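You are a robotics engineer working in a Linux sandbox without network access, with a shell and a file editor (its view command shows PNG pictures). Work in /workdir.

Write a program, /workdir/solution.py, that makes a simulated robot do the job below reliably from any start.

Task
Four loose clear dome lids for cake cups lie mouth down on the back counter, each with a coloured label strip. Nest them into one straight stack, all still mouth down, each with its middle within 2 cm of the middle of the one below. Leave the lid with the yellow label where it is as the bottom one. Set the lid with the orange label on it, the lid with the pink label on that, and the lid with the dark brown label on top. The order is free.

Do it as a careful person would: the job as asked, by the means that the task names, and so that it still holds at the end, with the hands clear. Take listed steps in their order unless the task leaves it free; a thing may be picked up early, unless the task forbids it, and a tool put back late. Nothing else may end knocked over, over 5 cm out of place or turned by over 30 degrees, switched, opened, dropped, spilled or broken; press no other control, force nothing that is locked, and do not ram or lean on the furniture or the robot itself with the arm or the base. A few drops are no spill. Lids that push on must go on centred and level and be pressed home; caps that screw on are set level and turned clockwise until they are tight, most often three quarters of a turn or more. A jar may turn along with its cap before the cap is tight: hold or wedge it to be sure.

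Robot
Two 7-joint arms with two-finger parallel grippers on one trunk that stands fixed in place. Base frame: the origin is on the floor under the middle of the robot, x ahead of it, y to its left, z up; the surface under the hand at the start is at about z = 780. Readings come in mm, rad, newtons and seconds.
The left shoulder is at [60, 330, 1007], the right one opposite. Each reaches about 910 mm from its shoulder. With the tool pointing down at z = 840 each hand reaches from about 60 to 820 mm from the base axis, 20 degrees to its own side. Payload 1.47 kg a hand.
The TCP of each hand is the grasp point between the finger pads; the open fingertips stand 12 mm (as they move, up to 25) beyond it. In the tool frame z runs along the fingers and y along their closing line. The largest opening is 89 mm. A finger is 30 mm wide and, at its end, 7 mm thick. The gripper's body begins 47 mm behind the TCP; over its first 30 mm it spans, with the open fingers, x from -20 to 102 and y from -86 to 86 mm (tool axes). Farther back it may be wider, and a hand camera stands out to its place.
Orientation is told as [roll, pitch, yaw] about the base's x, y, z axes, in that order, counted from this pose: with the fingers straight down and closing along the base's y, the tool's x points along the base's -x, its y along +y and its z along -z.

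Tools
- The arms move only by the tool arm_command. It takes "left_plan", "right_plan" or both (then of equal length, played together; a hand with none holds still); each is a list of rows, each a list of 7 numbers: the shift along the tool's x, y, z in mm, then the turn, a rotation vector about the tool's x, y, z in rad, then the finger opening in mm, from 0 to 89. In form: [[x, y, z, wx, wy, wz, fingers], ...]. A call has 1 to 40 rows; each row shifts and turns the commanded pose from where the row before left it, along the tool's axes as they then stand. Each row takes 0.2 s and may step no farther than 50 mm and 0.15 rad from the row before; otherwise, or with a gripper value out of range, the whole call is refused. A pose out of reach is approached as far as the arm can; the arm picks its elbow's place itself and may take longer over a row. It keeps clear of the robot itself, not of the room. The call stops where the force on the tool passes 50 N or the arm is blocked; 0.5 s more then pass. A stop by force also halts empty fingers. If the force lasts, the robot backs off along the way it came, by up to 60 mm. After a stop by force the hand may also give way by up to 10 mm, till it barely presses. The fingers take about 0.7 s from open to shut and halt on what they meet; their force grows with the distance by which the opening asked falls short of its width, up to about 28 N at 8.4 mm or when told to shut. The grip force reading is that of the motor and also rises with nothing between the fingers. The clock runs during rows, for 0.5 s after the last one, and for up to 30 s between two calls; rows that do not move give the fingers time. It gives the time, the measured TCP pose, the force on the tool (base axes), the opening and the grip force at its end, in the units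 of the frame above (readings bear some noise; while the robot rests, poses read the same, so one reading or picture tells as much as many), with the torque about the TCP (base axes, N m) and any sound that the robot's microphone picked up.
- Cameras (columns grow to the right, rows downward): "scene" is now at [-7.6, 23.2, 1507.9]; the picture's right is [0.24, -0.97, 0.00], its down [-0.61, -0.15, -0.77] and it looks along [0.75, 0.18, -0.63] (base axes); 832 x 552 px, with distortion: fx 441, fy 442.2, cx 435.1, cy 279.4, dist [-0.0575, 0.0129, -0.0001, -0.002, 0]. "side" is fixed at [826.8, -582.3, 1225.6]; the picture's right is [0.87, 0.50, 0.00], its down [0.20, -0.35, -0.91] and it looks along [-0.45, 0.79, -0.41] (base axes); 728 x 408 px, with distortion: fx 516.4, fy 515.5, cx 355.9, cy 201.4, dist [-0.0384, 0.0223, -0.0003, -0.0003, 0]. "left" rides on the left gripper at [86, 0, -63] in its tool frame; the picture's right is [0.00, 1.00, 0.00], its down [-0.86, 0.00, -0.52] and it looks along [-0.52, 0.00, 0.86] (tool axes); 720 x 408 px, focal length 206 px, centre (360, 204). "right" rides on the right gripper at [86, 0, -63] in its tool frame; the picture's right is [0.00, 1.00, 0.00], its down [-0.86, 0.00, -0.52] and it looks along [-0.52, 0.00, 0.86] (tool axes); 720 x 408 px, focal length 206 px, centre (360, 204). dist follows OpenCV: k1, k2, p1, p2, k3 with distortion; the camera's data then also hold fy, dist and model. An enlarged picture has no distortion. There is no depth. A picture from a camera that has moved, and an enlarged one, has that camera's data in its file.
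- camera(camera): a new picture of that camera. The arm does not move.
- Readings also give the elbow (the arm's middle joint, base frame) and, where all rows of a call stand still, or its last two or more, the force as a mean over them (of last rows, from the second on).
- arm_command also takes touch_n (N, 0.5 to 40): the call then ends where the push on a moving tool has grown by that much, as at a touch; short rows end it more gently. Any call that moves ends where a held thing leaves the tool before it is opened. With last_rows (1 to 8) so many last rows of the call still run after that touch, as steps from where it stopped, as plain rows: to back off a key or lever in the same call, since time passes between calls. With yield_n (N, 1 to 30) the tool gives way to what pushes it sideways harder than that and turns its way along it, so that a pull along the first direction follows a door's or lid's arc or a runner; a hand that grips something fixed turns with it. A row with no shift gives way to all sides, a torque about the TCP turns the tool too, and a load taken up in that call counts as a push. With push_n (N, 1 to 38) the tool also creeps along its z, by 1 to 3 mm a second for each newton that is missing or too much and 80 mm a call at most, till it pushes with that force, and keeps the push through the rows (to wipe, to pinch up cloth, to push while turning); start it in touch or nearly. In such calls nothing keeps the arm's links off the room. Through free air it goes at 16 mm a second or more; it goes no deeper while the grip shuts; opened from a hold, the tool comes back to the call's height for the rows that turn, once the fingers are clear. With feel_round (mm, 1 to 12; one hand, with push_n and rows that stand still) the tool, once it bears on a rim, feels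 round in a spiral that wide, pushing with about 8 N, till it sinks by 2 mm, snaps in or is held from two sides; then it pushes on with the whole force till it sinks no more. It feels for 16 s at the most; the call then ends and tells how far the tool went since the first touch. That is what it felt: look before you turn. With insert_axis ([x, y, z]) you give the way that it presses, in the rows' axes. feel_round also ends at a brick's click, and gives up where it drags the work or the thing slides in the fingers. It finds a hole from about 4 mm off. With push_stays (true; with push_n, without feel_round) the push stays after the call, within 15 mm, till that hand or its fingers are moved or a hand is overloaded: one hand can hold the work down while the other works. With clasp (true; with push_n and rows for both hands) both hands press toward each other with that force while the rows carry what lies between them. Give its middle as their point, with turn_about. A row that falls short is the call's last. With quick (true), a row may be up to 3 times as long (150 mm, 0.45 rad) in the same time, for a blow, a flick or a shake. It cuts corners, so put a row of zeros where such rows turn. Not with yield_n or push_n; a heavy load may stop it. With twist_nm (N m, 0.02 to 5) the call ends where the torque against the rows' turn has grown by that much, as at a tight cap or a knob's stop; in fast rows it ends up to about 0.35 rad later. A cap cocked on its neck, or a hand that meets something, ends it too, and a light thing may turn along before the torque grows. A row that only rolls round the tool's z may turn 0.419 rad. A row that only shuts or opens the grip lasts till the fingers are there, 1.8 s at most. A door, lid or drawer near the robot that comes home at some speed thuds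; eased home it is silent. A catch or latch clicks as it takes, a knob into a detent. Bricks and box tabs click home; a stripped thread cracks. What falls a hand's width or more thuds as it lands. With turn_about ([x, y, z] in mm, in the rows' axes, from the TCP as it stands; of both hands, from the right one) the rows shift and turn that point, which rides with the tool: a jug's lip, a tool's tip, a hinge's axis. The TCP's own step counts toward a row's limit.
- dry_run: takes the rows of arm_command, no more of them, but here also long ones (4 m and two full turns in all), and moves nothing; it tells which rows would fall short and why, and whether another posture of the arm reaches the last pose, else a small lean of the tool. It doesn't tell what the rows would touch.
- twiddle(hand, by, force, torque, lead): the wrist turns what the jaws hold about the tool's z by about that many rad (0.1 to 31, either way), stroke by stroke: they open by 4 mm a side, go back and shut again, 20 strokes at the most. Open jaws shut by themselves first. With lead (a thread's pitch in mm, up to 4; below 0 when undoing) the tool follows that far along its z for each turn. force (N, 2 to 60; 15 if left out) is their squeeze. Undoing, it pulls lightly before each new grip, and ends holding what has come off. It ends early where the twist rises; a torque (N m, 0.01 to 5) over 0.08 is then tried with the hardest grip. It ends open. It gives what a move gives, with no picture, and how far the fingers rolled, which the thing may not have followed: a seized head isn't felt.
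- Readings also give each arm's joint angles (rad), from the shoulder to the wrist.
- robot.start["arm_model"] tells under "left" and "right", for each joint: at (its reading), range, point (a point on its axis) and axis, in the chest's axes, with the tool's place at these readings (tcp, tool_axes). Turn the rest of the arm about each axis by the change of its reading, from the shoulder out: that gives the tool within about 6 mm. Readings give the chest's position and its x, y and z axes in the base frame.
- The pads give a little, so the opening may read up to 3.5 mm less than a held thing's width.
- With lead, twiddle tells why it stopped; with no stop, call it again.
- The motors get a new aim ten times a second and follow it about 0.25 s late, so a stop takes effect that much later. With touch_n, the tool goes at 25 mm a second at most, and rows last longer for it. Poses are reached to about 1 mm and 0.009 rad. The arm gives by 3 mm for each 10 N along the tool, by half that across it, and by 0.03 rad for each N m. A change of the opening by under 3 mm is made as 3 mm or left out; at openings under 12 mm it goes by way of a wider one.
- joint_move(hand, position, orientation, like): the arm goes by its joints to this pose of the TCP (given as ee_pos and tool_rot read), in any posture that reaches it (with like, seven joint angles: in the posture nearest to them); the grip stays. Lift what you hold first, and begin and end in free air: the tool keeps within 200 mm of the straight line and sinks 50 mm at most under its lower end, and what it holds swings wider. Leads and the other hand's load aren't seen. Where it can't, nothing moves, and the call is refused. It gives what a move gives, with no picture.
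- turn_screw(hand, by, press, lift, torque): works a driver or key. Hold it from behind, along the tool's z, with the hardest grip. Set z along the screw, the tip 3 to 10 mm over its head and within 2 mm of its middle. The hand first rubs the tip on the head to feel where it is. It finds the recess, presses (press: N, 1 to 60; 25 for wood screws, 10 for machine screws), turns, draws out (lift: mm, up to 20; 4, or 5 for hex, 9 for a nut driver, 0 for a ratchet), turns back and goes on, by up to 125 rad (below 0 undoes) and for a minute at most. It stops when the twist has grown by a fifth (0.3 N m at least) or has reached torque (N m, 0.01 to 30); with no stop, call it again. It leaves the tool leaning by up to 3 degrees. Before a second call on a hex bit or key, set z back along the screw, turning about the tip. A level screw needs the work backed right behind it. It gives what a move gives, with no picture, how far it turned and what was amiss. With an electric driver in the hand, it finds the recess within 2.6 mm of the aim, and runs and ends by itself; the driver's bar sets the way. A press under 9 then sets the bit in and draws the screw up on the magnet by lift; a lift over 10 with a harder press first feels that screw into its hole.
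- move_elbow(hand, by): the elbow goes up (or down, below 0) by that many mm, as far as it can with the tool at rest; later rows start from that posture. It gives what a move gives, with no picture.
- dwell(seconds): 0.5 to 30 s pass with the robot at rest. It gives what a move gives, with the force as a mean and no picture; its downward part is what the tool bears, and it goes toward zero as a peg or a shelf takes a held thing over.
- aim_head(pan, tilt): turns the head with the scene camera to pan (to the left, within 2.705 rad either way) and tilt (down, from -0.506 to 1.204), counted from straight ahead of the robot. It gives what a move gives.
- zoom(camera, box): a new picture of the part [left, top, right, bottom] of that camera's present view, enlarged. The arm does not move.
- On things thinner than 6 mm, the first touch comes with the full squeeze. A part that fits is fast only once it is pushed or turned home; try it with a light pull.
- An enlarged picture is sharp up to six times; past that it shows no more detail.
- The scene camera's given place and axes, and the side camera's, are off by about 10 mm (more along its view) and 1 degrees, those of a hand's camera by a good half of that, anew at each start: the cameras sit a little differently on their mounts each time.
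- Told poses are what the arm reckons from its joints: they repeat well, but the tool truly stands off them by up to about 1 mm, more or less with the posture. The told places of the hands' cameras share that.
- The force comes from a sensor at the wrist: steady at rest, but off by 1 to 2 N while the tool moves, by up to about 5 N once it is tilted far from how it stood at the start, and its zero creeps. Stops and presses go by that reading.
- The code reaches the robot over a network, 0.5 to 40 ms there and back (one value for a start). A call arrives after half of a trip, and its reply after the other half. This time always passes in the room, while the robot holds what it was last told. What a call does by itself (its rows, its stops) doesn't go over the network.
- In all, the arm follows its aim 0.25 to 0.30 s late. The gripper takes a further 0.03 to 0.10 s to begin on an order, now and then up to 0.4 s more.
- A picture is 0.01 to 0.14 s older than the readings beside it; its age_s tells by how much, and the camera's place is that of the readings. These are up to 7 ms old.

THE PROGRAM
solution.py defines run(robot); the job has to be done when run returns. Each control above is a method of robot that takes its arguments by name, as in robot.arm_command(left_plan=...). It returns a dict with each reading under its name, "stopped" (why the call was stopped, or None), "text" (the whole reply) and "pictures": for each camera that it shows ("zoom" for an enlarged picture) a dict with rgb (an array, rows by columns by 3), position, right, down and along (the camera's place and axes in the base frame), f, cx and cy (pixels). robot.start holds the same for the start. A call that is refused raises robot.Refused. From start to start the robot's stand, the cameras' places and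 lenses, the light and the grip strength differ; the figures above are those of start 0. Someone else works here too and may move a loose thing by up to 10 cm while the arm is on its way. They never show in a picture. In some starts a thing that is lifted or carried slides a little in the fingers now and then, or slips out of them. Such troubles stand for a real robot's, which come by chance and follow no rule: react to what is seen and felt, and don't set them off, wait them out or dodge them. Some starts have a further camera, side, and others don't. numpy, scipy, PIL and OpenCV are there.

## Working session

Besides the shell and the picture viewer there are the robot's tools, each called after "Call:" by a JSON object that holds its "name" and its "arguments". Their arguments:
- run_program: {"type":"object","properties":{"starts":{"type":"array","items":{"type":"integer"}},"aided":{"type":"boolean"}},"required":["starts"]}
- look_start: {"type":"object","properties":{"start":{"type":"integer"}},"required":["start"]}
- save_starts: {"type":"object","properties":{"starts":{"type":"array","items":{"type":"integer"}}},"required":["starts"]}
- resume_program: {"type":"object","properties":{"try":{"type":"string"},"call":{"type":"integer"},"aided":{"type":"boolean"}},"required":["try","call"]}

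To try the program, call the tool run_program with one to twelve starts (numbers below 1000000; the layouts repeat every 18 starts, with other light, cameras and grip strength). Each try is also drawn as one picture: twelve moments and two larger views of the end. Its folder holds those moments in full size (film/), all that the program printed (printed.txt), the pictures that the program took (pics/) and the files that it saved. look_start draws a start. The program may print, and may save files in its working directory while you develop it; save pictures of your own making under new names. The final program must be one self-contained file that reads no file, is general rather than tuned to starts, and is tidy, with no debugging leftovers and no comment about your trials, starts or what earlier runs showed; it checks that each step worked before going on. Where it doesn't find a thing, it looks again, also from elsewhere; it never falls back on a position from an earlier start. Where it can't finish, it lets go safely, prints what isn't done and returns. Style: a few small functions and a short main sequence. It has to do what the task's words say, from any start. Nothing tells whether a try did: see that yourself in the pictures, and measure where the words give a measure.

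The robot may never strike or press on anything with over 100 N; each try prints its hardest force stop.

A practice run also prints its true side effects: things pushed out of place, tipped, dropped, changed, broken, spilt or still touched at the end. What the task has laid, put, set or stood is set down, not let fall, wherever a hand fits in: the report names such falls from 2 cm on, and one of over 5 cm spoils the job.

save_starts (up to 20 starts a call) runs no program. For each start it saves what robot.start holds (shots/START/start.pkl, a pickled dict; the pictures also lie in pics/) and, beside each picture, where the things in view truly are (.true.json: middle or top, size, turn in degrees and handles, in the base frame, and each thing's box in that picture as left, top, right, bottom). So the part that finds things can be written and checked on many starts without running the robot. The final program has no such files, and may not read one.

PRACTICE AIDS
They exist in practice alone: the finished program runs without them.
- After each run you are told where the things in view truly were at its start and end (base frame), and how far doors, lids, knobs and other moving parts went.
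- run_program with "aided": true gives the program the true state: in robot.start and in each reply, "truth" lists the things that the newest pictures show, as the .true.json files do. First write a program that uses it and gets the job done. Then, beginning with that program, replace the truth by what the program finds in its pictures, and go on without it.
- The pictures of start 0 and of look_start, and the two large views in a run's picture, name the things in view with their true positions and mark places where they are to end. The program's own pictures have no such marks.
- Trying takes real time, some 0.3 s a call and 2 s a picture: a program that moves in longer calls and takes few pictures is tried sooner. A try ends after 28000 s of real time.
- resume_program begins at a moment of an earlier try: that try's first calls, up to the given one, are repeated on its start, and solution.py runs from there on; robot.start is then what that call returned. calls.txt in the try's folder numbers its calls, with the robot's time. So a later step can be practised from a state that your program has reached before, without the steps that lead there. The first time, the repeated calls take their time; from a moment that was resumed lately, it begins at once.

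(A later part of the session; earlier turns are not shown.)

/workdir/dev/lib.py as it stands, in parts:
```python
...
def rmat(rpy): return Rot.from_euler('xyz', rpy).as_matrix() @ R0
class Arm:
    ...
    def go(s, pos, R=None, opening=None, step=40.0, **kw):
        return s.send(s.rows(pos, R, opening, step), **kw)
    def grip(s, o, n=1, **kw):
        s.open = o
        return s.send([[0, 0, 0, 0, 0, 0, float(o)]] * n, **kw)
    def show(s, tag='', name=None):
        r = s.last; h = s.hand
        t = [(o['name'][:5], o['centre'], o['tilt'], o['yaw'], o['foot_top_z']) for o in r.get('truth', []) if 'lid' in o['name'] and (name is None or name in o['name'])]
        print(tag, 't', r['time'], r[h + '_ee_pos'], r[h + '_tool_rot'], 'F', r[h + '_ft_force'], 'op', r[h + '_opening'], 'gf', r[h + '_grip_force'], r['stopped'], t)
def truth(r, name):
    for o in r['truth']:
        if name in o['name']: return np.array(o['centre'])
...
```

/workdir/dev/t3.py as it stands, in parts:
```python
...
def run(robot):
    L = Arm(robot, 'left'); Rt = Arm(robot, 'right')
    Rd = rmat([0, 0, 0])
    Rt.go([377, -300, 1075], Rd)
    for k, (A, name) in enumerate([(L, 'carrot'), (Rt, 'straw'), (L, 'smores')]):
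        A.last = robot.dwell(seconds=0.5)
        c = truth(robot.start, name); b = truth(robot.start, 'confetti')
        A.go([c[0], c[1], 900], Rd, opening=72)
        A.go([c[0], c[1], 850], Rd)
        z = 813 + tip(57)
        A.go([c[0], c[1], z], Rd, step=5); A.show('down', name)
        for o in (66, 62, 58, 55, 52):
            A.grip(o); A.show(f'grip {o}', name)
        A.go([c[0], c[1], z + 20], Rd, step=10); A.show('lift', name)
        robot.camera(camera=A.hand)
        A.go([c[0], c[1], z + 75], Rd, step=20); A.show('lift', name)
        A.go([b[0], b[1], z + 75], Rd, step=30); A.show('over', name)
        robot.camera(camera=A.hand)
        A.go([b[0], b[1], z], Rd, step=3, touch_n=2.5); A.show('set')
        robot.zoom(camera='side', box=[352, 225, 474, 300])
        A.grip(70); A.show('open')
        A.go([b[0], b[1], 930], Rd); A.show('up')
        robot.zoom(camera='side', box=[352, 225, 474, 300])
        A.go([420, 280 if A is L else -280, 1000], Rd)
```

View /tmp/m.png

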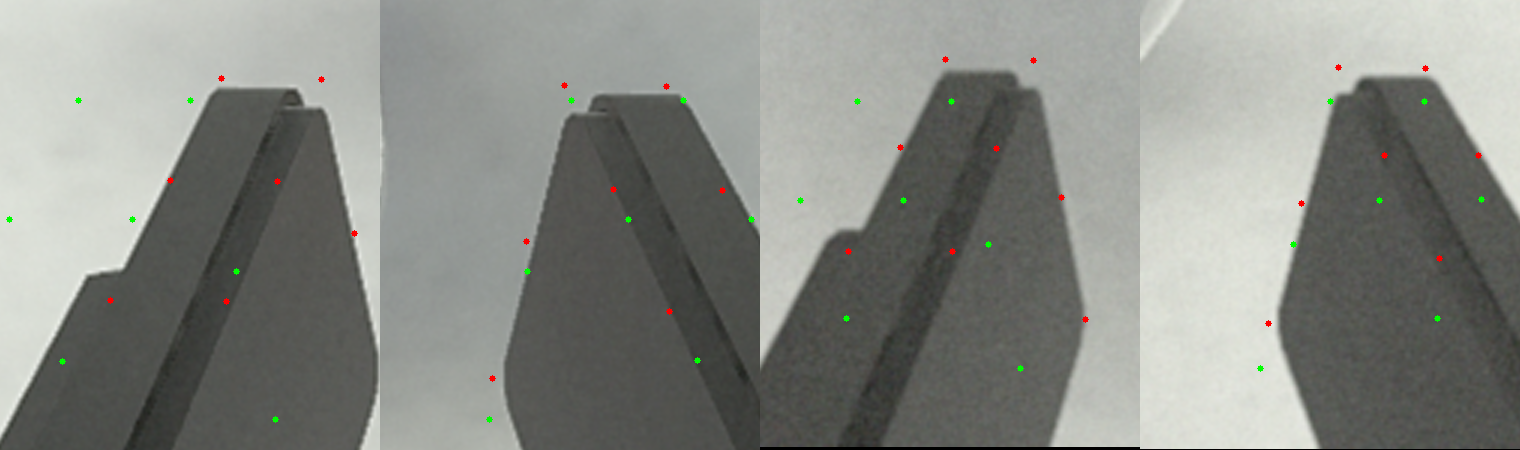

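```bash
cd /workdir; cat > dev/t5.py <<'EOF'
def tip(w):
    y = 35.465 - (89 - w) / 2
    return 12.5 + np.sqrt(55.0**2 - y * y) - 42.04
def run(robot):
    L = Arm(robot, 'left'); Rt = Arm(robot, 'right')
    Rd = rmat([0, 0, 0])
    Rt.go([380, -400, 1000], Rd); Rt.show('park', 'x')
    L.go([380, 400, 1000], Rd); L.show('park', 'x')
    L.go([500, 200, 900], Rd)
    for A, tg in ((L, [(740,157),(780,157),(820,157),(700,44),(740,0),(780,-20),(560,-140),(560,-240),(450,-280),(380,-100),(360,320),(640,400)]), (Rt, [(560,100),(600,160),(660,200),(700,44),(740,0),(400,200),(380,-330),(640,-300)])):
        for t in tg:
            rows = A.rows([*t, 870], Rd, step=30)
            r = robot.dry_run(**{A.hand + '_plan': rows})
            print(A.hand, t, len(rows), round(np.hypot(t[0]-60, abs(t[1] - (330 if A is L else -330)))), r['text'][:330].replace('\n', ' '))
    print({k: v for k, v in r.items() if k != 'text'})
    c = truth(robot.start, 'carrot')
    L.go([c[0], c[1], 870], Rd, opening=40)
    for k in range(4):
        L.go([c[0], c[1], 850], Rd); L.go([c[0], c[1], 830], Rd, step=1.5, touch_n=2); L.show('touch', 'carrot')
    L.go([c[0], c[1], 845], Rd); L.grip(76)
    L.go([c[0], c[1], 835.4], Rd, step=5)
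    for o in (60, 52, 49, 46):
        L.grip(o); L.show(f'grip {o}', 'carrot')
    L.go([c[0], c[1], 850], Rd, step=5); L.show('lift', 'carrot')
    L.go([c[0], c[1], 830], Rd, step=1.5, touch_n=2); L.show('touch', 'carrot')
    L.grip(76); L.show('open', 'carrot')
    L.go([c[0], c[1], 900], Rd)
EOF
cat dev/lib.py dev/t5.py > solution.py
```

```text
(no output)
```

Call:
{"name": "run_program", "arguments": {"starts": [0], "aided": true}}

```text
start 0: the program ran to its end; ended at 33 s after 43 calls; force stops 0; side effects: none; picture: runs/007_start0/film.png
truly, at the start (base frame, mm): carrot dome lid middle [538.0, 284.0, 798.0], turned -88.0 degrees; confetti dome lid middle [546.0, 84.0, 798.0], turned -88.0 degrees; strawberries and cream dome lid middle [553.0, -116.0, 798.0], turned -88.0 degrees; smores dome lid middle [692.0, 190.0, 798.0], turned -88.0 degrees; top back counter drawer middle [624.0, 418.0, 674.0], slid to 0.0 (shut 0.0, open 475.0)
truly, at the end (base frame, mm): carrot dome lid middle [539.0, 284.0, 798.0], turned -88.0 degrees; confetti dome lid middle [546.0, 84.0, 798.0], turned -88.0 degrees; strawberries and cream dome lid middle [553.0, -116.0, 798.0], turned -88.0 degrees; smores dome lid middle [692.0, 190.0, 798.0], turned -88.0 degrees; top back counter drawer middle [624.0, 418.0, 674.0], slid to 0.0 (shut 0.0, open 475.0); dotted jumbo gift mug middle [888.0, 286.0, 948.0], turned -123.0 degrees; upper middle back counter drawer middle [624.0, 418.0, 555.0], slid to 0.0 (shut 0.0, open 475.0); dotted jumbo gift mug middle [898.0, 452.0, 948.0], turned -73.0 degrees; teacher gift box middle [766.0, -489.0, 842.0], turned -88.0 degrees; dotted jumbo gift mug middle [904.0, 46.0, 948.0], turned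 -98.0 degrees
truly, parts that move: top back counter drawer slides from 0 (shut) to 475 (open) mm: 0 at the start, 0 to 0 on the way, 0 at the end; upper middle back counter drawer slides from 0 (shut) to 475 (open) mm: 0 at the start, 0 to 0 on the way, 0 at the end; lower middle back counter drawer slides from 0 (shut) to 475 (open) mm: 0 at the start, 0 to 0 on the way, 0 at the end
 284.5, 841.1] [0.004, -0.003, 0.002] F [0.1, 0.0, 0.0] op 39.6 gf 0.2 stopped in row 8 (left hand): the force on the tool changed by as much as was asked; the commanded pose now lies on the row's line, as far along as the tool got [('carro', [538.0, 284.0, 798.0], 0, -88.0, [780.0, 817.0])]
touch t 14.7 [538.2, 283.6, 841.3] [0.002, 0.005, 0.002] F [0.3, 0.3, 0.2] op 39.6 gf 0.0 stopped in row 8 (left hand): the force on the tool changed by as much as was asked; the commanded pose now lies on the row's line, as far along as the tool got [('carro', [538.0, 284.0, 798.0], 0, -88.0, [780.0, 817.0])]
touch t 17.5 [538.2, 284.4, 841.1] [-0.005, -0.005, 0.0] F [0.5, 0.1, 0.2] op 39.6 gf 0.0 stopped in row 8 (left hand): the force on the tool changed by as much as was asked; the commanded pose now lies on the row's line, as far along as the tool got [('carro', [538.0, 284.0, 798.0], 0, -88.0, [780.0, 817.0])]
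touch t 20.5 [537.6, 283.8, 841.0] [0.002, 0.005, 0.0] F [0.3, 0.2, 0.1] op 39.6 gf 0.1 stopped in row 8 (left hand): the force on the tool changed by as much as was asked; the commanded pose now lies on the row's line, as far along as the tool got [('carro', [538.0, 284.0, 798.0], 0, -88.0, [780.0, 817.0])]
grip 60 t 24.4 [537.4, 283.5, 835.5] [-0.007, 0.002, 0.002] F [0.6, 0.1, 0.6] op 59.7 gf 0.0 None [('carro', [538.0, 284.0, 798.0], 0, -88.0, [780.0, 817.0])]
grip 52 t 25.4 [537.5, 283.5, 836.3] [-0.007, 0.002, 0.002] F [-0.1, 0.2, 2.5] op 53.6 gf 4.7 None [('carro', [538.0, 284.0, 798.0], 0, -88.0, [780.0, 817.0])]
grip 49 t 26.3 [537.6, 283.1, 836.5] [-0.004, 0.002, 0.002] F [0.0, -0.5, 3.3] op 51.7 gf 7.5 None [('carro', [538.0, 284.0, 798.0], 0, -88.0, [780.0, 817.0])]
grip 46 t 27.2 [538.1, 284.1, 836.7] [-0.004, 0.002, 0.002] F [0.2, -0.6, 3.3] op 50.0 gf 12.4 None [('carro', [539.0, 284.0, 798.0], 1, -88.0, [779.0, 818.0])]
lift t 28.5 [537.9, 284.1, 848.8] [-0.004, 0.002, 0.002] F [0.5, 0.4, -0.4] op 50.0 gf 11.5 None [('carro', [539.0, 284.0, 810.0], 1, -88.0, [791.0, 830.0])]
touch t 31.1 [538.1, 284.0, 836.8] [-0.002, -0.005, -0.007] F [0.4, 0.2, 0.5] op 50.0 gf 11.8 stopped in row 11 (left hand): the force on the tool changed by as much as was asked; the commanded pose now lies on the row's line, as far along as the tool got [('carro', [539.0, 284.0, 799.0], 0, -88.0, [780.0, 818.0])]
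open t 32.1 [538.0, 283.9, 836.8] [-0.002, -0.005, -0.007] F [0.4, 0.0, 0.1] op 76.0 gf 0.1 None [('carro', [539.0, 284.0, 798.0], 0, -88.0, [780.0, 817.0])]
```

```bash
cd /workdir; cut -c1-420 runs/007_start0/printed.txt | sed 's/(left hand): the force.*tool got/STOP/' | head -24
```

```text
park t 3.0 [379.7, -399.2, 999.9] [0.0, 0.0, 0.002] F [-0.2, 0.3, -0.1] op 88.7 gf 0.0 None []
park t 5.1 [380.4, 400.0, 999.8] [-0.002, -0.002, 0.002] F [0.6, 0.1, 0.1] op 88.7 gf 0.2 None []
left (740, 157) 9 702 every row is in reach
left (780, 157) 10 740 left hand would fall short: row 10 (row 10: joint 1 at its end (1 is at the shoulder); short by 31.0 mm and 0.0 rad; no clear posture reaches the last pose from here; it does with the tool turned by [0.0, -0.524, 0.0] rad about the base axes)
left (820, 157) 11 779 left hand would fall short: row 9, 10, 11 (row 9: joint 1 at its end (1 is at the shoulder); short by 11.0 mm and 0.0 rad; no clear posture reaches the last pose from here; it does with the tool turned by [0.0, -0.524, 0.0] rad about the base axes)
left (700, 44) 9 701 left hand would fall short: row 9 (row 9: joint 1 at its end (1 is at the shoulder); short by 13.0 mm and 0.0 rad; another posture of the arm reaches the last pose)
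left (740, 0) 11 756 left hand would fall short: row 9, 10, 11 (row 9: joint 1 at its end (1 is at the shoulder); short by 16.0 mm and 0.0 rad; no clear posture reaches the last pose from here; it does with the tool turned by [0.0, -0.524, 0.0] rad about the base axes)
left (780, -20) 12 801 left hand would fall short: row 9, 10, 11, 12 (row 9: joint 1 at its end (1 is at the shoulder); short by 26.0 mm and 0.0 rad; no clear posture reaches the last pose from here)
left (560, -140) 12 686 left hand would fall short: row 10, 11, 12 (row 10: joint 1 at its end (1 is at the shoulder); short by 11.0 mm and 0.0 rad; another posture of the arm reaches the last pose)
left (560, -240) 15 758 left hand would fall short: row 10, 11, 12, 13, 14, 15 (row 10: joint 1 at its end (1 is at the shoulder); short by 16.0 mm and 0.0 rad; no clear posture reaches the last pose from here; it does with the tool turned by [-0.524, 0.0, 0.0] rad about the base axes)
left (450, -280) 17 724 left hand would fall short: row 11, 12, 13, 14, 15, 16, 17 (row 11: joint 1 at its end (1 is at the shoulder); short by 5.0 mm and 0.0 rad; no clear posture reaches the last pose from here; it does with the tool turned by [-0.262, 0.0, 0.0] rad about the base axes)
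left (380, -100) 11 536 every row is in reach
left (360, 320) 7 300 every row is in reach
left (640, 400) 9 584 every row is in reach
right (560, 100) 19 659 every row is in reach
right (600, 160) 21 729 right hand would fall short: row 21 (row 21: the arm is stretched; short by 17.0 mm and 0.0 rad; no clear posture reaches the last pose from here; it does with the tool turned by [0.192, -0.192, 0.0] rad about the base axes)
right (660, 200) 23 801 right hand would fall short: row 20, 21, 22, 23 (row 20: the arm is stretched; short by 11.0 mm and 0.0 rad; no clear posture reaches the last pose from here)
right (700, 44) 19 741 right hand would fall short: row 19 (row 19: the arm is stretched; short by 31.0 mm and 0.0 rad; no clear posture reaches the last pose from here; it does with the tool turned by [0.367, -0.367, 0.0] rad about the base axes)
right (740, 0) 19 756 right hand would fall short: row 18, 19 (row 18: the arm is stretched; short by 20.0 mm and 0.0 rad; no clear posture reaches the last pose from here; it does with the tool turned by [0.367, -0.367, 0.0] rad about the base axes)
right (400, 200) 21 630 right hand would fall short: row 21 (row 21: the arm would meet the other arm; short by 24.0 mm and 0.0 rad; no clear posture reaches the last pose from here; it does with the tool turned by [0.262, 0.0, 0.0] rad about the base axes)
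right (380, -330) 5 320 every row is in reach
right (640, -300) 11 581 every row is in reach
{'stopped': None, 'every row is in reach': '', 'truth': [{'name': 'carrot dome lid', 'centre': [538.0, 284.0, 798.0], 'size': [111.0, 111.0, 37.0], 'yaw': -88.0, 'tilt': 0, 'foot_top_z': [780.0, 817.0]}, {'name': 'confetti dome lid', 'centre': [546.0, 84.0, 798.0], 'size': [111.0, 111.0, 37.0], 'yaw': -88.0, 'tilt': 0, 'foot_top_z': [780.0, 817.0]}, {'name': 'strawberries and cream dome lid', 'centre': [553.0, -116.0
touch t 11.8 [538.4, 284.5, 841.1] [0.004, -0.003, 0.002] F [0.1, 0.0, 0.0] op 39.6 gf 0.2 stopped in row 8 STOP [('carro', [538.0, 284.0, 798.0], 0, -88.0, [780.0, 817.0])]
```

```bash
cd /workdir; python3 -c "
import pickle
for i in range(18):
    s=pickle.load(open(f'shots/{i}/start.pkl','rb'))
    print(i,s['left_joint angles'],s['right_joint angles'], s['pictures']['scene']['f'], s['pictures']['scene']['rgb'].shape, s['pictures']['scene']['position'], s['pictures']['left']['f'], s['pictures']['left']['rgb'].shape)
"
cat > dev/t6.py <<'EOF'
def run(robot):
    L = Arm(robot, 'left'); Rt = Arm(robot, 'right')
    Rd = rmat([0, 0, 0])
    def sh(A, tag): print(A.hand, tag, A.last['time'], A.pos, A.last[A.hand + '_joint angles'], A.last[A.hand + '_elbow'], A.last['stopped'])
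    Rt.go([380, -400, 1000], Rd); sh(Rt, 'park')
    L.go([380, 400, 1000], Rd); sh(L, 'park')
    for p in ([540, 280, 870], [540, 80, 870], [690, 190, 870], [380, 400, 1000]):
        L.go(p, Rd); sh(L, 'go')
    for p in ([540, -120, 870], [540, 80, 870], [380, -400, 1000]):
        Rt.go(p, Rd); sh(Rt, 'go')
    L.last = robot.move_elbow(hand='left', by=200); sh(L, 'elbow')
    for p in ([540, 280, 870], [540, 80, 870], [690, 190, 870], [700, 44, 870], [560, -140, 870], [380, 400, 1000]):
        L.go(p, Rd); sh(L, 'go')
    L.last = robot.joint_move(hand='left', position=[380, 400, 1000], orientation=[0, 0, 0], like=[0, -0.3, 0, 2.0, 0, 1.4, -2.4]); sh(L, 'jm')
    for p in ([540, 280, 870], [540, 80, 870], [690, 190, 870], [700, 44, 870], [560, -140, 870], [380, 400, 1000]):
        L.go(p, Rd); sh(L, 'go')
EOF
cat dev/lib.py dev/t6.py > solution.py
```

```text
0 [1.492, -0.845, -0.988, 2.112, -0.675, 1.58, -2.445] [0.937, -0.319, -0.269, 2.04, -0.086, 1.41, -2.447] 441.0 (552, 832, 3) [  -7.6   23.2 1507.9] 205.9 (408, 720, 3)
1 [1.539, -0.799, -1.023, 2.086, -0.658, 1.55, -2.44] [1.162, -0.246, -0.654, 2.136, -0.161, 1.208, -2.562] 353.7 (552, 832, 3) [ -14.3    6.2 1492.1] 205.9 (408, 720, 3)
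2 [1.229, -0.557, -0.737, 2.232, -0.374, 1.358, -2.487] [0.939, -0.164, -0.417, 1.972, -0.068, 1.321, -2.597] 367.3 (552, 832, 3) [ -16.4   19.8 1492.2] 205.9 (408, 720, 3)
3 [1.614, -0.745, -0.93, 2.142, -0.574, 1.513, -2.271] [0.541, -0.093, -0.021, 2.009, -0.002, 1.225, -2.621] 388.2 (552, 832, 3) [ -14.1   25.2 1497.4] 205.9 (408, 720, 3)
4 [1.269, -0.424, -0.724, 2.063, -0.279, 1.41, -2.506] [1.148, -0.34, -0.632, 2.049, -0.202, 1.375, -2.555] 411.6 (552, 832, 3) [ -32.5  -18.2 1474.3] 205.9 (408, 720, 3)
5 [0.887, -0.26, -0.415, 2.105, -0.108, 1.278, -2.627] [1.072, -0.482, -0.403, 2.086, -0.183, 1.504, -2.423] 349.6 (552, 832, 3) [ -23.3  -17.4 1483.2] 205.9 (408, 720, 3)
6 [0.826, -0.223, -0.555, 2.128, -0.126, 1.208, -2.815] [0.866, -0.159, -0.358, 2.046, -0.059, 1.246, -2.611] 368.3 (552, 832, 3) [ -10.8   17.7 1499.9] 205.9 (408, 720, 3)
7 [1.271, -0.415, -0.761, 2.182, -0.295, 1.283, -2.501] [0.929, -0.33, -0.264, 1.981, -0.086, 1.48, -2.456] 467.7 (552, 832, 3) [  -9.4    9.2 1500.1] 205.9 (408, 720, 3)
8 [1.173, -0.724, -0.672, 2.217, -0.428, 1.532, -2.489] [1.166, -0.281, -0.674, 2.185, -0.188, 1.183, -2.56] 368.6 (552, 832, 3) [ -18.5   23.7 1490.7] 205.9 (408, 720, 3)
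9 [0.848, -0.215, -0.361, 2.042, -0.079, 1.302, -2.625] [1.63, -0.557, -1.026, 1.991, -0.471, 1.473, -2.414] 465.7 (552, 832, 3) [  -7.1   -7.1 1503.9] 205.9 (408, 720, 3)
10 [1.463, -0.935, -0.932, 2.117, -0.707, 1.674, -2.44] [0.449, -0.082, 0.072, 2.042, 0.007, 1.182, -2.625] 344.2 (552, 832, 3) [ -26.9   35.2 1479.4] 205.9 (408, 720, 3)
11 [0.681, -0.447, -0.115, 2.086, -0.052, 1.499, -2.564] [0.461, -0.058, 0.082, 1.974, 0.005, 1.223, -2.601] 351.9 (552, 832, 3) [-1.20e+00  9.00e+00  1.51e+03] 205.9 (408, 720, 3)
12 [1.258, -0.459, -0.716, 2.059, -0.297, 1.445, -2.505] [1.145, -0.274, -0.618, 2.002, -0.161, 1.368, -2.564] 389.3 (552, 832, 3) [ -17.4   27.7 1493.7] 205.9 (408, 720, 3)
13 [1.567, -0.752, -1.073, 2.101, -0.646, 1.48, -2.436] [1.07, -0.471, -0.403, 2.089, -0.18, 1.492, -2.421] 369.5 (552, 832, 3) [ -12.8  -11.2 1495.1] 205.9 (408, 720, 3)
14 [1.239, -0.524, -0.698, 2.068, -0.325, 1.491, -2.501] [0.991, -0.386, -0.33, 2.068, -0.124, 1.442, -2.442] 382.3 (552, 832, 3) [-2.3100e+01  1.3000e+00  1.4813e+03] 205.9 (408, 720, 3)
15 [1.272, -0.401, -0.738, 2.096, -0.272, 1.36, -2.506] [1.756, -0.485, -1.183, 2.091, -0.468, 1.281, -2.381] 344.1 (552, 832, 3) [ -20.5    3.8 1484.2] 205.9 (408, 720, 3)
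16 [1.225, -0.565, -0.698, 2.128, -0.354, 1.473, -2.498] [1.621, -0.525, -1.026, 1.92, -0.443, 1.52, -2.454] 444.9 (552, 832, 3) [  -6.1    6.2 1505.8] 205.9 (408, 720, 3)
17 [0.691, -0.424, -0.401, 2.121, -0.164, 1.415, -2.794] [0.649, -0.134, 0.068, 1.878, 0.009, 1.398, -2.426] 421.0 (552, 832, 3) [  -9.4  -11.3 1500.5] 205.9 (408, 720, 3)
```

Call:
{"name": "run_program", "arguments": {"starts": [0]}}

```text
start 0: the program ran to its end; ended at 50 s after 23 calls; force stops 0; side effects: none; picture: runs/008_start0/film.png
truly, at the start (base frame, mm): carrot dome lid middle [538.0, 284.0, 798.0], turned -88.0 degrees; confetti dome lid middle [546.0, 84.0, 798.0], turned -88.0 degrees; strawberries and cream dome lid middle [553.0, -116.0, 798.0], turned -88.0 degrees; smores dome lid middle [692.0, 190.0, 798.0], turned -88.0 degrees; top back counter drawer middle [624.0, 418.0, 674.0], slid to 0.0 (shut 0.0, open 475.0)
truly, at the end (base frame, mm): carrot dome lid middle [538.0, 284.0, 798.0], turned -88.0 degrees; confetti dome lid middle [546.0, 84.0, 798.0], turned -88.0 degrees; strawberries and cream dome lid middle [553.0, -116.0, 798.0], turned -88.0 degrees; smores dome lid middle [692.0, 190.0, 798.0], turned -88.0 degrees; top back counter drawer middle [624.0, 418.0, 674.0], slid to 0.0 (shut 0.0, open 475.0); teacher gift box middle [766.0, -489.0, 842.0], turned -88.0 degrees
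truly, parts that move: top back counter drawer slides from 0 (shut) to 475 (open) mm: 0 at the start, 0 to 0 on the way, 0 at the end; upper middle back counter drawer slides from 0 (shut) to 475 (open) mm: 0 at the start, 0 to 0 on the way, 0 at the end; left gift cupboard door turns from 0 (shut) to 94 (open) degrees: 0 at the start, 0 to 0 on the way, 0 at the end
99.7 999.3] [1.175, -1.122, -0.916, 2.349, -0.801, 1.651, -2.569] [2.0, 577.1, 1162.9] None
left go 5.3 [540.1 281.5 869.6] [1.976, -0.902, -1.621, 2.054, -0.974, 1.25, -2.372] [199.9, 521.9, 1187.1] None
left go 7.8 [539.8  80.7 870.4] [2.559, -0.909, -1.766, 1.829, -0.953, 1.255, -2.063] [287.0, 418.0, 1179.1] None
left go 9.3 [689.7 190.1 870.3] [2.686, -1.089, -1.918, 1.262, -1.0, 1.428, -2.466] [321.8, 403.0, 1127.0] None
left go 12.6 [380.1 398.7 998.9] [1.145, -1.091, -0.909, 2.36, -0.784, 1.621, -2.588] [-2.9, 570.1, 1171.1] None
right go 15.0 [ 541.1 -120.1  868.3] [0.991, 0.358, -0.628, 1.957, 0.258, 0.911, -2.909] [164.0, -227.9, 1267.1] None
right go 16.7 [540.1  78.7 870.4] [1.075, 0.7, -0.511, 1.417, 0.353, 1.119, -2.632] [189.0, -146.0, 1202.0] None
right go 20.8 [ 381.5 -400.1  998.1] [0.754, -0.738, -0.757, 2.391, -0.492, 1.365, -2.889] [-37.9, -472.1, 1248.8] None
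left elbow 22.1 [379.8 398.4 998.6] [0.559, -0.658, -0.62, 2.416, -0.38, 1.3, -2.991] [-46.9, 432.9, 1265.0] None
left go 24.8 [539.6 278.8 870. ] [1.972, -0.916, -1.611, 2.058, -0.981, 1.251, -2.368] [200.0, 524.9, 1183.9] None
left go 27.1 [539.3  82.1 869.7] [2.553, -0.916, -1.763, 1.833, -0.958, 1.258, -2.061] [287.0, 419.9, 1177.1] None
left go 29.7 [690.4 187.8 870.6] [2.695, -1.093, -1.916, 1.258, -1.009, 1.429, -2.459] [322.9, 401.9, 1126.0] None
left go 31.3 [699.1  62.4 870.3] [3.06, -1.321, -1.695, 0.866, -1.302, 1.635, -2.368] [349.1, 300.8, 1073.0] None
left go 32.4 [679.   34.9 870.9] [3.06, -1.346, -1.621, 0.939, -1.361, 1.658, -2.274] [350.1, 300.9, 1070.0] None
left go 35.5 [ 380.4  400.7 1000.1] [1.482, -1.477, -0.88, 2.3, -1.002, 1.993, -2.349] [74.0, 621.0, 1068.0] None
left jm 37.1 [ 380.4  399.4 1000.4] [0.723, -0.73, -0.731, 2.395, -0.473, 1.36, -2.901] [-41.1, 466.1, 1251.0] None
left go 40.3 [538.7 279.6 869.2] [2.157, -0.374, -1.99, 2.126, -0.438, 0.906, -2.719] [169.9, 409.0, 1272.0] None
left go 41.9 [539.7  80.9 870.3] [2.754, -0.571, -2.133, 1.862, -0.562, 1.031, -2.286] [244.9, 358.1, 1237.9] None
left go 43.4 [689.8 189.  871.1] [2.796, -0.897, -2.238, 1.304, -0.698, 1.26, -2.574] [309.1, 376.1, 1164.1] None
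left go 45.0 [698.9  63.5 869.9] [3.058, -1.335, -1.669, 0.86, -1.325, 1.649, -2.365] [349.0, 301.9, 1070.0] None
left go 46.0 [679.1  35.4 869.6] [3.06, -1.326, -1.663, 0.941, -1.318, 1.637, -2.281] [349.0, 301.1, 1073.0] None
left go 50.0 [ 380.8  400.2 1001.4] [1.484, -1.471, -0.878, 2.297, -0.998, 1.993, -2.337] [75.1, 621.1, 1069.9] None
```

```bash
cd /workdir; cut -c1-300 runs/008_start0/printed.txt
```

```text
right park 2.2 [ 379.9 -400.1 1000.4] [0.682, -0.709, -0.709, 2.396, -0.447, 1.346, -2.93] [-43.3, -458.0, 1255.0] None
left park 3.5 [379.8 399.7 999.3] [1.175, -1.122, -0.916, 2.349, -0.801, 1.651, -2.569] [2.0, 577.1, 1162.9] None
left go 5.3 [540.1 281.5 869.6] [1.976, -0.902, -1.621, 2.054, -0.974, 1.25, -2.372] [199.9, 521.9, 1187.1] None
left go 7.8 [539.8  80.7 870.4] [2.559, -0.909, -1.766, 1.829, -0.953, 1.255, -2.063] [287.0, 418.0, 1179.1] None
left go 9.3 [689.7 190.1 870.3] [2.686, -1.089, -1.918, 1.262, -1.0, 1.428, -2.466] [321.8, 403.0, 1127.0] None
left go 12.6 [380.1 398.7 998.9] [1.145, -1.091, -0.909, 2.36, -0.784, 1.621, -2.588] [-2.9, 570.1, 1171.1] None
right go 15.0 [ 541.1 -120.1  868.3] [0.991, 0.358, -0.628, 1.957, 0.258, 0.911, -2.909] [164.0, -227.9, 1267.1] None
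right go 16.7 [540.1  78.7 870.4] [1.075, 0.7, -0.511, 1.417, 0.353, 1.119, -2.632] [189.0, -146.0, 1202.0] None
right go 20.8 [ 381.5 -400.1  998.1] [0.754, -0.738, -0.757, 2.391, -0.492, 1.365, -2.889] [-37.9, -472.1, 1248.8] None
left elbow 22.1 [379.8 398.4 998.6] [0.559, -0.658, -0.62, 2.416, -0.38, 1.3, -2.991] [-46.9, 432.9, 1265.0] None
left go 24.8 [539.6 278.8 870. ] [1.972, -0.916, -1.611, 2.058, -0.981, 1.251, -2.368] [200.0, 524.9, 1183.9] None
left go 27.1 [539.3  82.1 869.7] [2.553, -0.916, -1.763, 1.833, -0.958, 1.258, -2.061] [287.0, 419.9, 1177.1] None
left go 29.7 [690.4 187.8 870.6] [2.695, -1.093, -1.916, 1.258, -1.009, 1.429, -2.459] [322.9, 401.9, 1126.0] None
left go 31.3 [699.1  62.4 870.3] [3.06, -1.321, -1.695, 0.866, -1.302, 1.635, -2.368] [349.1, 300.8, 1073.0] None
left go 32.4 [679.   34.9 870.9] [3.06, -1.346, -1.621, 0.939, -1.361, 1.658, -2.274] [350.1, 300.9, 1070.0] None
left go 35.5 [ 380.4  400.7 1000.1] [1.482, -1.477, -0.88, 2.3, -1.002, 1.993, -2.349] [74.0, 621.0, 1068.0] None
left jm 37.1 [ 380.4  399.4 1000.4] [0.723, -0.73, -0.731, 2.395, -0.473, 1.36, -2.901] [-41.1, 466.1, 1251.0] None
left go 40.3 [538.7 279.6 869.2] [2.157, -0.374, -1.99, 2.126, -0.438, 0.906, -2.719] [169.9, 409.0, 1272.0] None
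left go 41.9 [539.7  80.9 870.3] [2.754, -0.571, -2.133, 1.862, -0.562, 1.031, -2.286] [244.9, 358.1, 1237.9] None
left go 43.4 [689.8 189.  871.1] [2.796, -0.897, -2.238, 1.304, -0.698, 1.26, -2.574] [309.1, 376.1, 1164.1] None
left go 45.0 [698.9  63.5 869.9] [3.058, -1.335, -1.669, 0.86, -1.325, 1.649, -2.365] [349.0, 301.9, 1070.0] None
left go 46.0 [679.1  35.4 869.6] [3.06, -1.326, -1.663, 0.941, -1.318, 1.637, -2.281] [349.0, 301.1, 1073.0] None
left go 50.0 [ 380.8  400.2 1001.4] [1.484, -1.471, -0.878, 2.297, -0.998, 1.993, -2.337] [75.1, 621.1, 1069.9] None
```

```bash
cd /workdir; cat > dev/main.py <<'EOF'
"""Nest four clear dome lids into one stack.

A lid is located by fitting the outline of its label strip to a picture. It is wider than the
jaws, so it is held by the low round boss on its top. Lengths are in mm, in the base frame.
"""
from collections import namedtuple

import cv2
import numpy as np
from scipy import ndimage, optimize
from scipy.spatial.transform import Rotation

ORDER = ("yellow", "orange", "pink", "brown")  # bottom to top
COUNTER_Z = 780.0
LID_HEIGHT = 37.0
NEST_STEP = 13.5  # a nested lid stands this much above the one below it
BOSS_HEIGHT = 4.0
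LABEL_HALF_WIDTH = 7.1
# The label's course down the dome, as (distance from the lid's axis, height over its rim).
LABEL_COURSE = np.array([(21.0, 37.0), (28.5, 37.0), (35.8, 29.5), (42.9, 21.7), (47.0, 13.3),
                         (50.0, 2.2), (55.8, 0.3)])

OPEN, FEEL, GRIP = 78.0, 40.0, 51.0  # finger openings
TOOL_DOWN = np.diag([-1.0, 1.0, -1.0])
FORWARD_POSTURE = [0.8, 0.45, -0.4, 1.8, 0.2, 1.0, -2.7]  # joint angles with the longest reach
TRAVEL_Z = 900.0
CLOSE_BOX = [200, 95, 520, 276]  # the hand camera's view of what lies under the fingers

Lid = namedtuple("Lid", "pos yaw match")  # pos: the middle of its rim


class Setback(Exception):
    """A step did not work out."""


# ---------------------------------------------------------------- seeing

def project(picture, points):
    local = (points - picture["position"]) @ camera_axes(picture).T
    return picture["f"] * local[..., :2] / local[..., 2:] + [picture["cx"] - 0.5, picture["cy"] - 0.5]


def camera_axes(picture):
    return np.array([picture["right"], picture["down"], picture["along"]])


def sight_line(picture, pixel):
    """The way from the camera to a pixel, scaled to a depth of 1."""
    x, y = (np.asarray(pixel) + 0.5 - [picture["cx"], picture["cy"]]) / picture["f"]
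    return np.array([x, y, 1.0]) @ camera_axes(picture)


def tones(picture):
    """Redness, yellowness and brightness as log ratios to the counter's own colour."""
    rgb = cv2.GaussianBlur(picture["rgb"].astype(np.float32), (0, 0), 1.0) + 8
    grey = rgb.mean(axis=2)
    counter = np.median(rgb[grey >= np.percentile(grey, 50)], axis=0)
    red, green, blue = np.moveaxis(np.log(rgb / counter), 2, 0)
    return red - green, green - blue, red


def colour_mask(picture, colour):
    red, yellow, bright = tones(picture)
    return {"yellow": (yellow > 0.17) & (red < 0.5 * yellow) & (red > -0.3 * yellow),
            "orange": (red > 0.35) & (yellow > 0.5 * red) & (yellow < 3.5 * red),
            "pink": (red > 0.08) & (red < 0.33) & (yellow < 0.25 * red + 0.01) & (bright > -0.9),
            "brown": (red > 0.2) & (yellow > 0.12 * red) & (yellow < 0.5 * red) & (bright < -0.25),
            }[colour]


def label_points(pose, along, across):
    """Points of the label of a lid at (x, y, z, yaw); at yaw 0 the label faces the robot."""
    radius, height = (np.interp(along, range(len(LABEL_COURSE)), v) for v in LABEL_COURSE.T)
    cos, sin = np.cos(pose[3]), np.sin(pose[3])
    side = LABEL_HALF_WIDTH * np.asarray(across)
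    return np.stack([-cos * radius - sin * side, -sin * radius + cos * side, height], -1) + pose[:3]


def overlap(picture, blob, pose):
    """How well the label at this pose covers the blob, from 0 to 1."""
    drawn = np.zeros(blob.shape, np.uint8)
    for i in range(len(LABEL_COURSE) - 1):
        corners = project(picture, label_points(pose, [i, i, i + 1, i + 1], [-1, 1, 1, -1]))
        cv2.fillConvexPoly(drawn, np.round(corners * 16).astype(np.int32), 1, shift=4)
    return np.sum(blob & (drawn > 0)) / np.sum(blob | (drawn > 0))


def fit_label(picture, blob, middle, rim_z):
    """The lid whose label best matches a blob that lies about the point middle."""
    outside, inside = (cv2.distanceTransform(m.astype(np.uint8), cv2.DIST_L2, 5) for m in (~blob, blob))
    edge_distance = np.where(blob, 0.5 - inside, outside - 0.5)
    last = len(LABEL_COURSE) - 1
    along = np.r_[np.tile(np.linspace(0.2, last - 0.2, 20), 2), [0] * 7, [last] * 7]
    across = np.r_[[-1] * 20, [1] * 20, np.tile(np.linspace(-0.7, 0.7, 7), 2)]

    def misfit(pose):
        pixels = project(picture, label_points(pose, along, across))
        gaps = ndimage.map_coordinates(edge_distance, pixels.T[::-1], order=1, mode="nearest")
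        return np.r_[gaps, 0.2 * (pose[2] - rim_z)]

    guesses = [np.array([middle[0] + 38 * np.cos(yaw), middle[1] + 38 * np.sin(yaw), rim_z, yaw])
               for yaw in np.arange(-np.pi, np.pi, np.pi / 6)]
    poses = [optimize.least_squares(misfit, guess, loss="soft_l1", x_scale=[1, 1, 1, 0.03], max_nfev=40).x
             for guess in guesses]
    match, pose = max(((overlap(picture, blob, pose), pose) for pose in poses), key=lambda fit: fit[0])
    return Lid(pose[:3], pose[3], match)


def find_lid(picture, colour, rim_z):
    """The lid with this label and its rim at about this height, or None."""
    mask = colour_mask(picture, colour).astype(np.uint8)
    mask = cv2.morphologyEx(mask, cv2.MORPH_CLOSE, np.ones((3, 3), np.uint8))
    mask = cv2.morphologyEx(ndimage.binary_fill_holes(mask).astype(np.uint8), cv2.MORPH_OPEN, np.ones((3, 3), np.uint8))
    count, index, stats, centres = cv2.connectedComponentsWithStats(mask)
    lids = []
    for i in range(1, count):
        line = sight_line(picture, centres[i])
        depth = (rim_z + 0.6 * LID_HEIGHT - picture["position"][2]) / line[2]
        middle = picture["position"] + depth * line
        scale = picture["f"] / depth
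        if depth > 0 and 200 < stats[i, cv2.CC_STAT_AREA] / scale ** 2 < 1700 and abs(middle[1]) < 550:
            lids.append(fit_label(picture, index == i, middle, rim_z))
    return max((lid for lid in lids if lid.match > 0.65), key=lambda lid: lid.match, default=None)


def fingertip_pixels(picture):
    """The middles of the two dark fingertips that stand up from the picture's lower edge."""
    red, _, bright = tones(picture)
    dark = ((bright < -0.75) & (red < 0.15)).astype(np.uint8)
    index = cv2.connectedComponents(cv2.morphologyEx(dark, cv2.MORPH_OPEN, np.ones((9, 9), np.uint8)))[1]
    tips = []
    for i in set(index[-1]) - {0}:
        rows, columns = np.nonzero(index == i)
        tips.append((columns[rows < rows.min() + 10].mean(), rows.min() - 0.5))
    return sorted(tips)


# ---------------------------------------------------------------- moving

def finger_length(opening):
    """How far the fingertips stand beyond the TCP; they swing forward as they close."""
    return np.sqrt(55.0 ** 2 - (opening / 2 - 9.0) ** 2) - 29.5


class Hand:
    """One arm with its fingers pointing straight down."""

    def __init__(self, robot, name):
        self.robot, self.name = robot, name
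        self.side = 1 if name == "left" else -1
        self.reply = robot.start
        self.opening = OPEN
        self.camera_error = None

    def read(self, what):
        return np.array(self.reply[f"{self.name}_{what}"], float)

    @property
    def pos(self):
        return self.read("ee_pos")

    @property
    def axes(self):
        return Rotation.from_euler("xyz", self.read("tool_rot")).as_matrix() @ TOOL_DOWN

    def play(self, rows, **options):
        """Run these rows and tell whether they were stopped."""
        for first in range(0, len(rows), 40):
            self.reply = self.robot.arm_command(**{f"{self.name}_plan": rows[first:first + 40]}, **options)
            if self.reply["stopped"]:
                return True
        return False

    def rows_to(self, target, step):
        shift = np.asarray(target, float) - self.pos
        turn = Rotation.from_matrix(self.axes.T @ TOOL_DOWN).as_rotvec()
        count = int(max(np.linalg.norm(shift) / step, np.linalg.norm(turn) / 0.12)) + 1
        frames = [self.axes @ Rotation.from_rotvec(turn * i / count).as_matrix() for i in range(count)]
        return [np.r_[shift @ frame / count, turn / count, self.opening].tolist() for frame in frames]

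    def move(self, target, step=40.0):
        stopped = self.play(self.rows_to(target, step))
        if stopped or np.linalg.norm(self.pos - target) > 5:
            raise Setback(f"the {self.name} hand's move ended early: {self.reply['stopped']}")

    def move_z(self, z, step=20.0):
        self.move([*self.pos[:2], z], step)

    def lower_to_touch(self, z):
        """Go down slowly, no farther than z, and tell whether something was touched."""
        return self.play(self.rows_to([*self.pos[:2], z], 1.5), touch_n=2.0)

    def set_fingers(self, opening):
        self.opening = opening
        self.play([[0, 0, 0, 0, 0, 0, opening]])

    def rise(self):
        if self.pos[2] < TRAVEL_Z - 5:
            self.move_z(TRAVEL_Z)

    def park(self):
        self.rise()
        self.move([380, 400 * self.side, 1000])

    def enter(self):
        """Come over the counter in the posture that reaches farthest."""
        self.rise()
        place = [530, 100 * self.side, 950]
        try:
            self.reply = self.robot.joint_move(hand=self.name, position=place, orientation=[0, 0, 0], like=FORWARD_POSTURE)
        except self.robot.Refused:
            self.move(place)

    def picture(self, box=CLOSE_BOX):
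        picture = self.robot.zoom(camera=self.name, box=box)["pictures"]["zoom"]
        if self.camera_error is not None:
            picture["position"] = picture["position"] + self.axes @ self.camera_error
        return picture

    def calibrate(self):
        """Find where the hand camera truly sits from where it sees the fingertips."""
        for x, y in ((480, 130), (450, 230), (500, 30), (420, 130)):
            if self.camera_error is not None:
                return
            self.move([x, y * self.side, TRAVEL_Z])
            picture = self.picture([250, 160, 470, 285])
            tips = fingertip_pixels(picture)
            if len(tips) == 2 and abs(tips[0][1] - tips[1][1]) < 18:
                opening = self.read("opening")
                lines = np.array([sight_line(picture, tip) for tip in tips])
                depth = (opening + 8.0) / np.linalg.norm(lines[1] - lines[0])
                seen = picture["position"] + depth * lines.mean(axis=0)
                error = [15.0, 0.0, finger_length(opening) - 1.0] - (seen - self.pos) @ self.axes
                if np.linalg.norm(error) < 30:
                    self.camera_error = error
        raise Setback(f"the {self.name} camera does not show the fingertips clearly")


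# ---------------------------------------------------------------- the job

def rim_height(level):
    return COUNTER_Z + level * NEST_STEP


def survey(robot, hands, levels):
    """Roughly where these lids are, by the head camera and if need be the hand cameras."""
    for hand in hands:
        hand.park()
    scene = robot.aim_head(pan=0.0, tilt=0.87)
    height, width = robot.start["pictures"]["scene"]["rgb"].shape[:2]
    picture = robot.zoom(camera="scene", box=[width // 4, height // 4, 3 * width // 4, 3 * height // 4])["pictures"]["zoom"]
    lids = {colour: find_lid(picture, colour, rim_height(level)) for colour, level in levels.items()}
    if None in lids.values():
        raise Setback("not seen")
    return lids


def centre_over(hand, colour, lid, stand_off, step=40.0):
    """Bring the TCP to stand_off from a lid, looking until the lid is seen to be there."""
    for _ in range(5):
        hand.move(lid.pos + stand_off, step)
        seen = find_lid(hand.picture(), colour, lid.pos[2]) or find_lid(hand.picture([0, 0, 720, 408]), colour, lid.pos[2])
        if seen is None:
            raise Setback(f"the {colour} lid is not where it was")
        if np.linalg.norm((seen.pos - lid.pos)[:2]) < 10:
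            return seen
        lid = seen._replace(pos=np.r_[seen.pos[:2], lid.pos[2]])
    raise Setback(f"the {colour} lid is not seen in one place")


def feel_top(hand, lid):
    """The height of a lid's top, by touch."""
    hand.opening = FEEL
    touch_z = lid.pos[2] + LID_HEIGHT + finger_length(FEEL)
    hand.move([*lid.pos[:2], touch_z + 10])
    hand.set_fingers(FEEL)
    if not hand.lower_to_touch(touch_z - 12):
        raise Setback("no lid is felt under the fingers")
    return hand.pos[2] - finger_length(FEEL)


def pick(hand, colour, lid):
    hand.move([*lid.pos[:2], TRAVEL_Z])
    lid = centre_over(hand, colour, lid._replace(pos=np.r_[lid.pos[:2], COUNTER_Z]), [0, 0, LID_HEIGHT + 45])
    top = feel_top(hand, lid)
    hand.move_z(hand.pos[2] + 3)
    hand.set_fingers(OPEN)
    hand.move([*lid.pos[:2], top - BOSS_HEIGHT + finger_length(54)], 5)
    hand.set_fingers(GRIP)
    hand.move_z(hand.pos[2] + 15, 8)
    held = find_lid(hand.picture(), colour, top - LID_HEIGHT + 15)
    if held is None or held.pos[2] < top - LID_HEIGHT + 8:
        raise Setback(f"the {colour} lid is not in the fingers")
    return np.r_[(hand.pos - held.pos)[:2], LID_HEIGHT - BOSS_HEIGHT + finger_length(54)]


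def place(hand, grip, colour, stack):
    clear = np.array([0, 0, LID_HEIGHT + 8])
    hand.move_z(stack.pos[2] + clear[2] + grip[2], 15)
    seen = centre_over(hand, colour, stack, grip + clear + [0, 30 * hand.side, 0], 25)
    target = np.r_[seen.pos[:2], stack.pos[2]] + grip
    hand.move(target + clear, 15)
    hand.move(target + [0, 0, NEST_STEP + 8], 8)
    touched = hand.lower_to_touch(target[2] + NEST_STEP - 6)
    hand.set_fingers(OPEN)
    hand.move_z(hand.pos[2] + 27, 10)
    return seen


def run(robot):
    hands = [Hand(robot, "left"), Hand(robot, "right")]
    for level in range(1, len(ORDER)):
        colour, below = ORDER[level], ORDER[level - 1]
        for attempt in range(4):
            try:
                lids = survey(robot, hands, {colour: 0, below: level - 1})
                hand = min(hands, key=lambda h: max(np.hypot(l.pos[0] - 60, l.pos[1] - 330 * h.side) for l in lids.values()) - 0.5 * h.side * lids[colour].pos[1])
                hand.enter()
                hand.calibrate()
                grip = pick(hand, colour, lids[colour])
                stack = lids[below]._replace(pos=np.r_[lids[below].pos[:2], rim_height(level - 1)])
                stack = place(hand, grip, below, stack)
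                lid = find_lid(hand.picture(), colour, rim_height(level))
                if lid is None or np.linalg.norm(lid.pos - stack.pos - [0, 0, NEST_STEP]) > 8:
                    raise Setback(f"the {colour} lid is not nested")
                break
            except Setback as setback:
                print(setback)
                for hand in hands:
                    hand.set_fingers(OPEN)
    for hand in hands:
        hand.park()
EOF
cat > dev/log.py <<'EOF'


# ---- development logging
_run, _find = run, find_lid
_NAMES = dict(yellow='confetti', orange='carrot', pink='straw', brown='smores')
_T = {}
class _Proxy:
    def __init__(s, robot): s._r = robot; s.start = robot.start; s.Refused = robot.Refused; s.n = 0; s.note(robot.start)
    def note(s, r):
        ch = []
        for o in r.get('truth', []):
            for c, n in _NAMES.items():
                if n in o['name']:
                    v = (o['centre'][0], o['centre'][1], o['centre'][2] - 18, o['yaw'] + 90, o['tilt'])
                    if c not in _T or max(abs(np.array(v) - _T[c])) > 1.5: ch.append(f'{c}:{tuple(int(k) for k in v)}'); _T[c] = v
                    _T[c + '_now'] = v
        return ' '.join(ch)
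    def __getattr__(s, name):
        f = getattr(s._r, name)
        def call(**kw):
            r = f(**kw); s.n += 1
            ch = s.note(r)
            h = 'left' if 'left_plan' in kw else 'right' if 'right_plan' in kw else kw.get('hand')
            if h and name != 'dry_run':
                st = (r['stopped'] or '').replace('the force on the tool changed by as much as was asked', 'TOUCH').replace("; the commanded pose now lies on the row's line, as far along as the tool got", '')
                snd = [l for l in r['text'].split('\n') if 'sound' in l or 'heard' in l]
                print(f"{s.n} t{r['time']} {name[:5]} {h[0]} {r[h+'_ee_pos']} op{r[h+'_opening']} gf{r[h+'_grip_force']} Fz{r[h+'_ft_force'][2]} J{[round(j,1) for j in r[h+'_joint angles'][:3]]} {st} {snd or ''} {ch}")
            else: print(s.n, name, kw.get('camera', ''), ch)
            return r
        return call
def find_lid(picture, colour, *a, **k):
    import time
    t0 = time.process_time()
    lid = _find(picture, colour, *a, **k)
    t = _T.get(colour + '_now')
    if lid is None: print('   FIND', colour, None, t)
    else: print('   FIND', colour, lid.pos.round(1), 'yaw', round(np.degrees(lid.yaw)), 'm', round(lid.match, 2), '' if t is None else f'ERR {(lid.pos - t[:3]).round(1)}', round(time.process_time() - t0, 2))
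    return lid
_cal = Hand.calibrate
def _calibrate(self):
    _cal(self); print('   CAL', self.name, self.camera_error.round(1))
Hand.calibrate = _calibrate
def run(robot):
    _run(_Proxy(robot))
EOF
cat dev/main.py dev/log.py > solution.py
```

```text
(no output)
```

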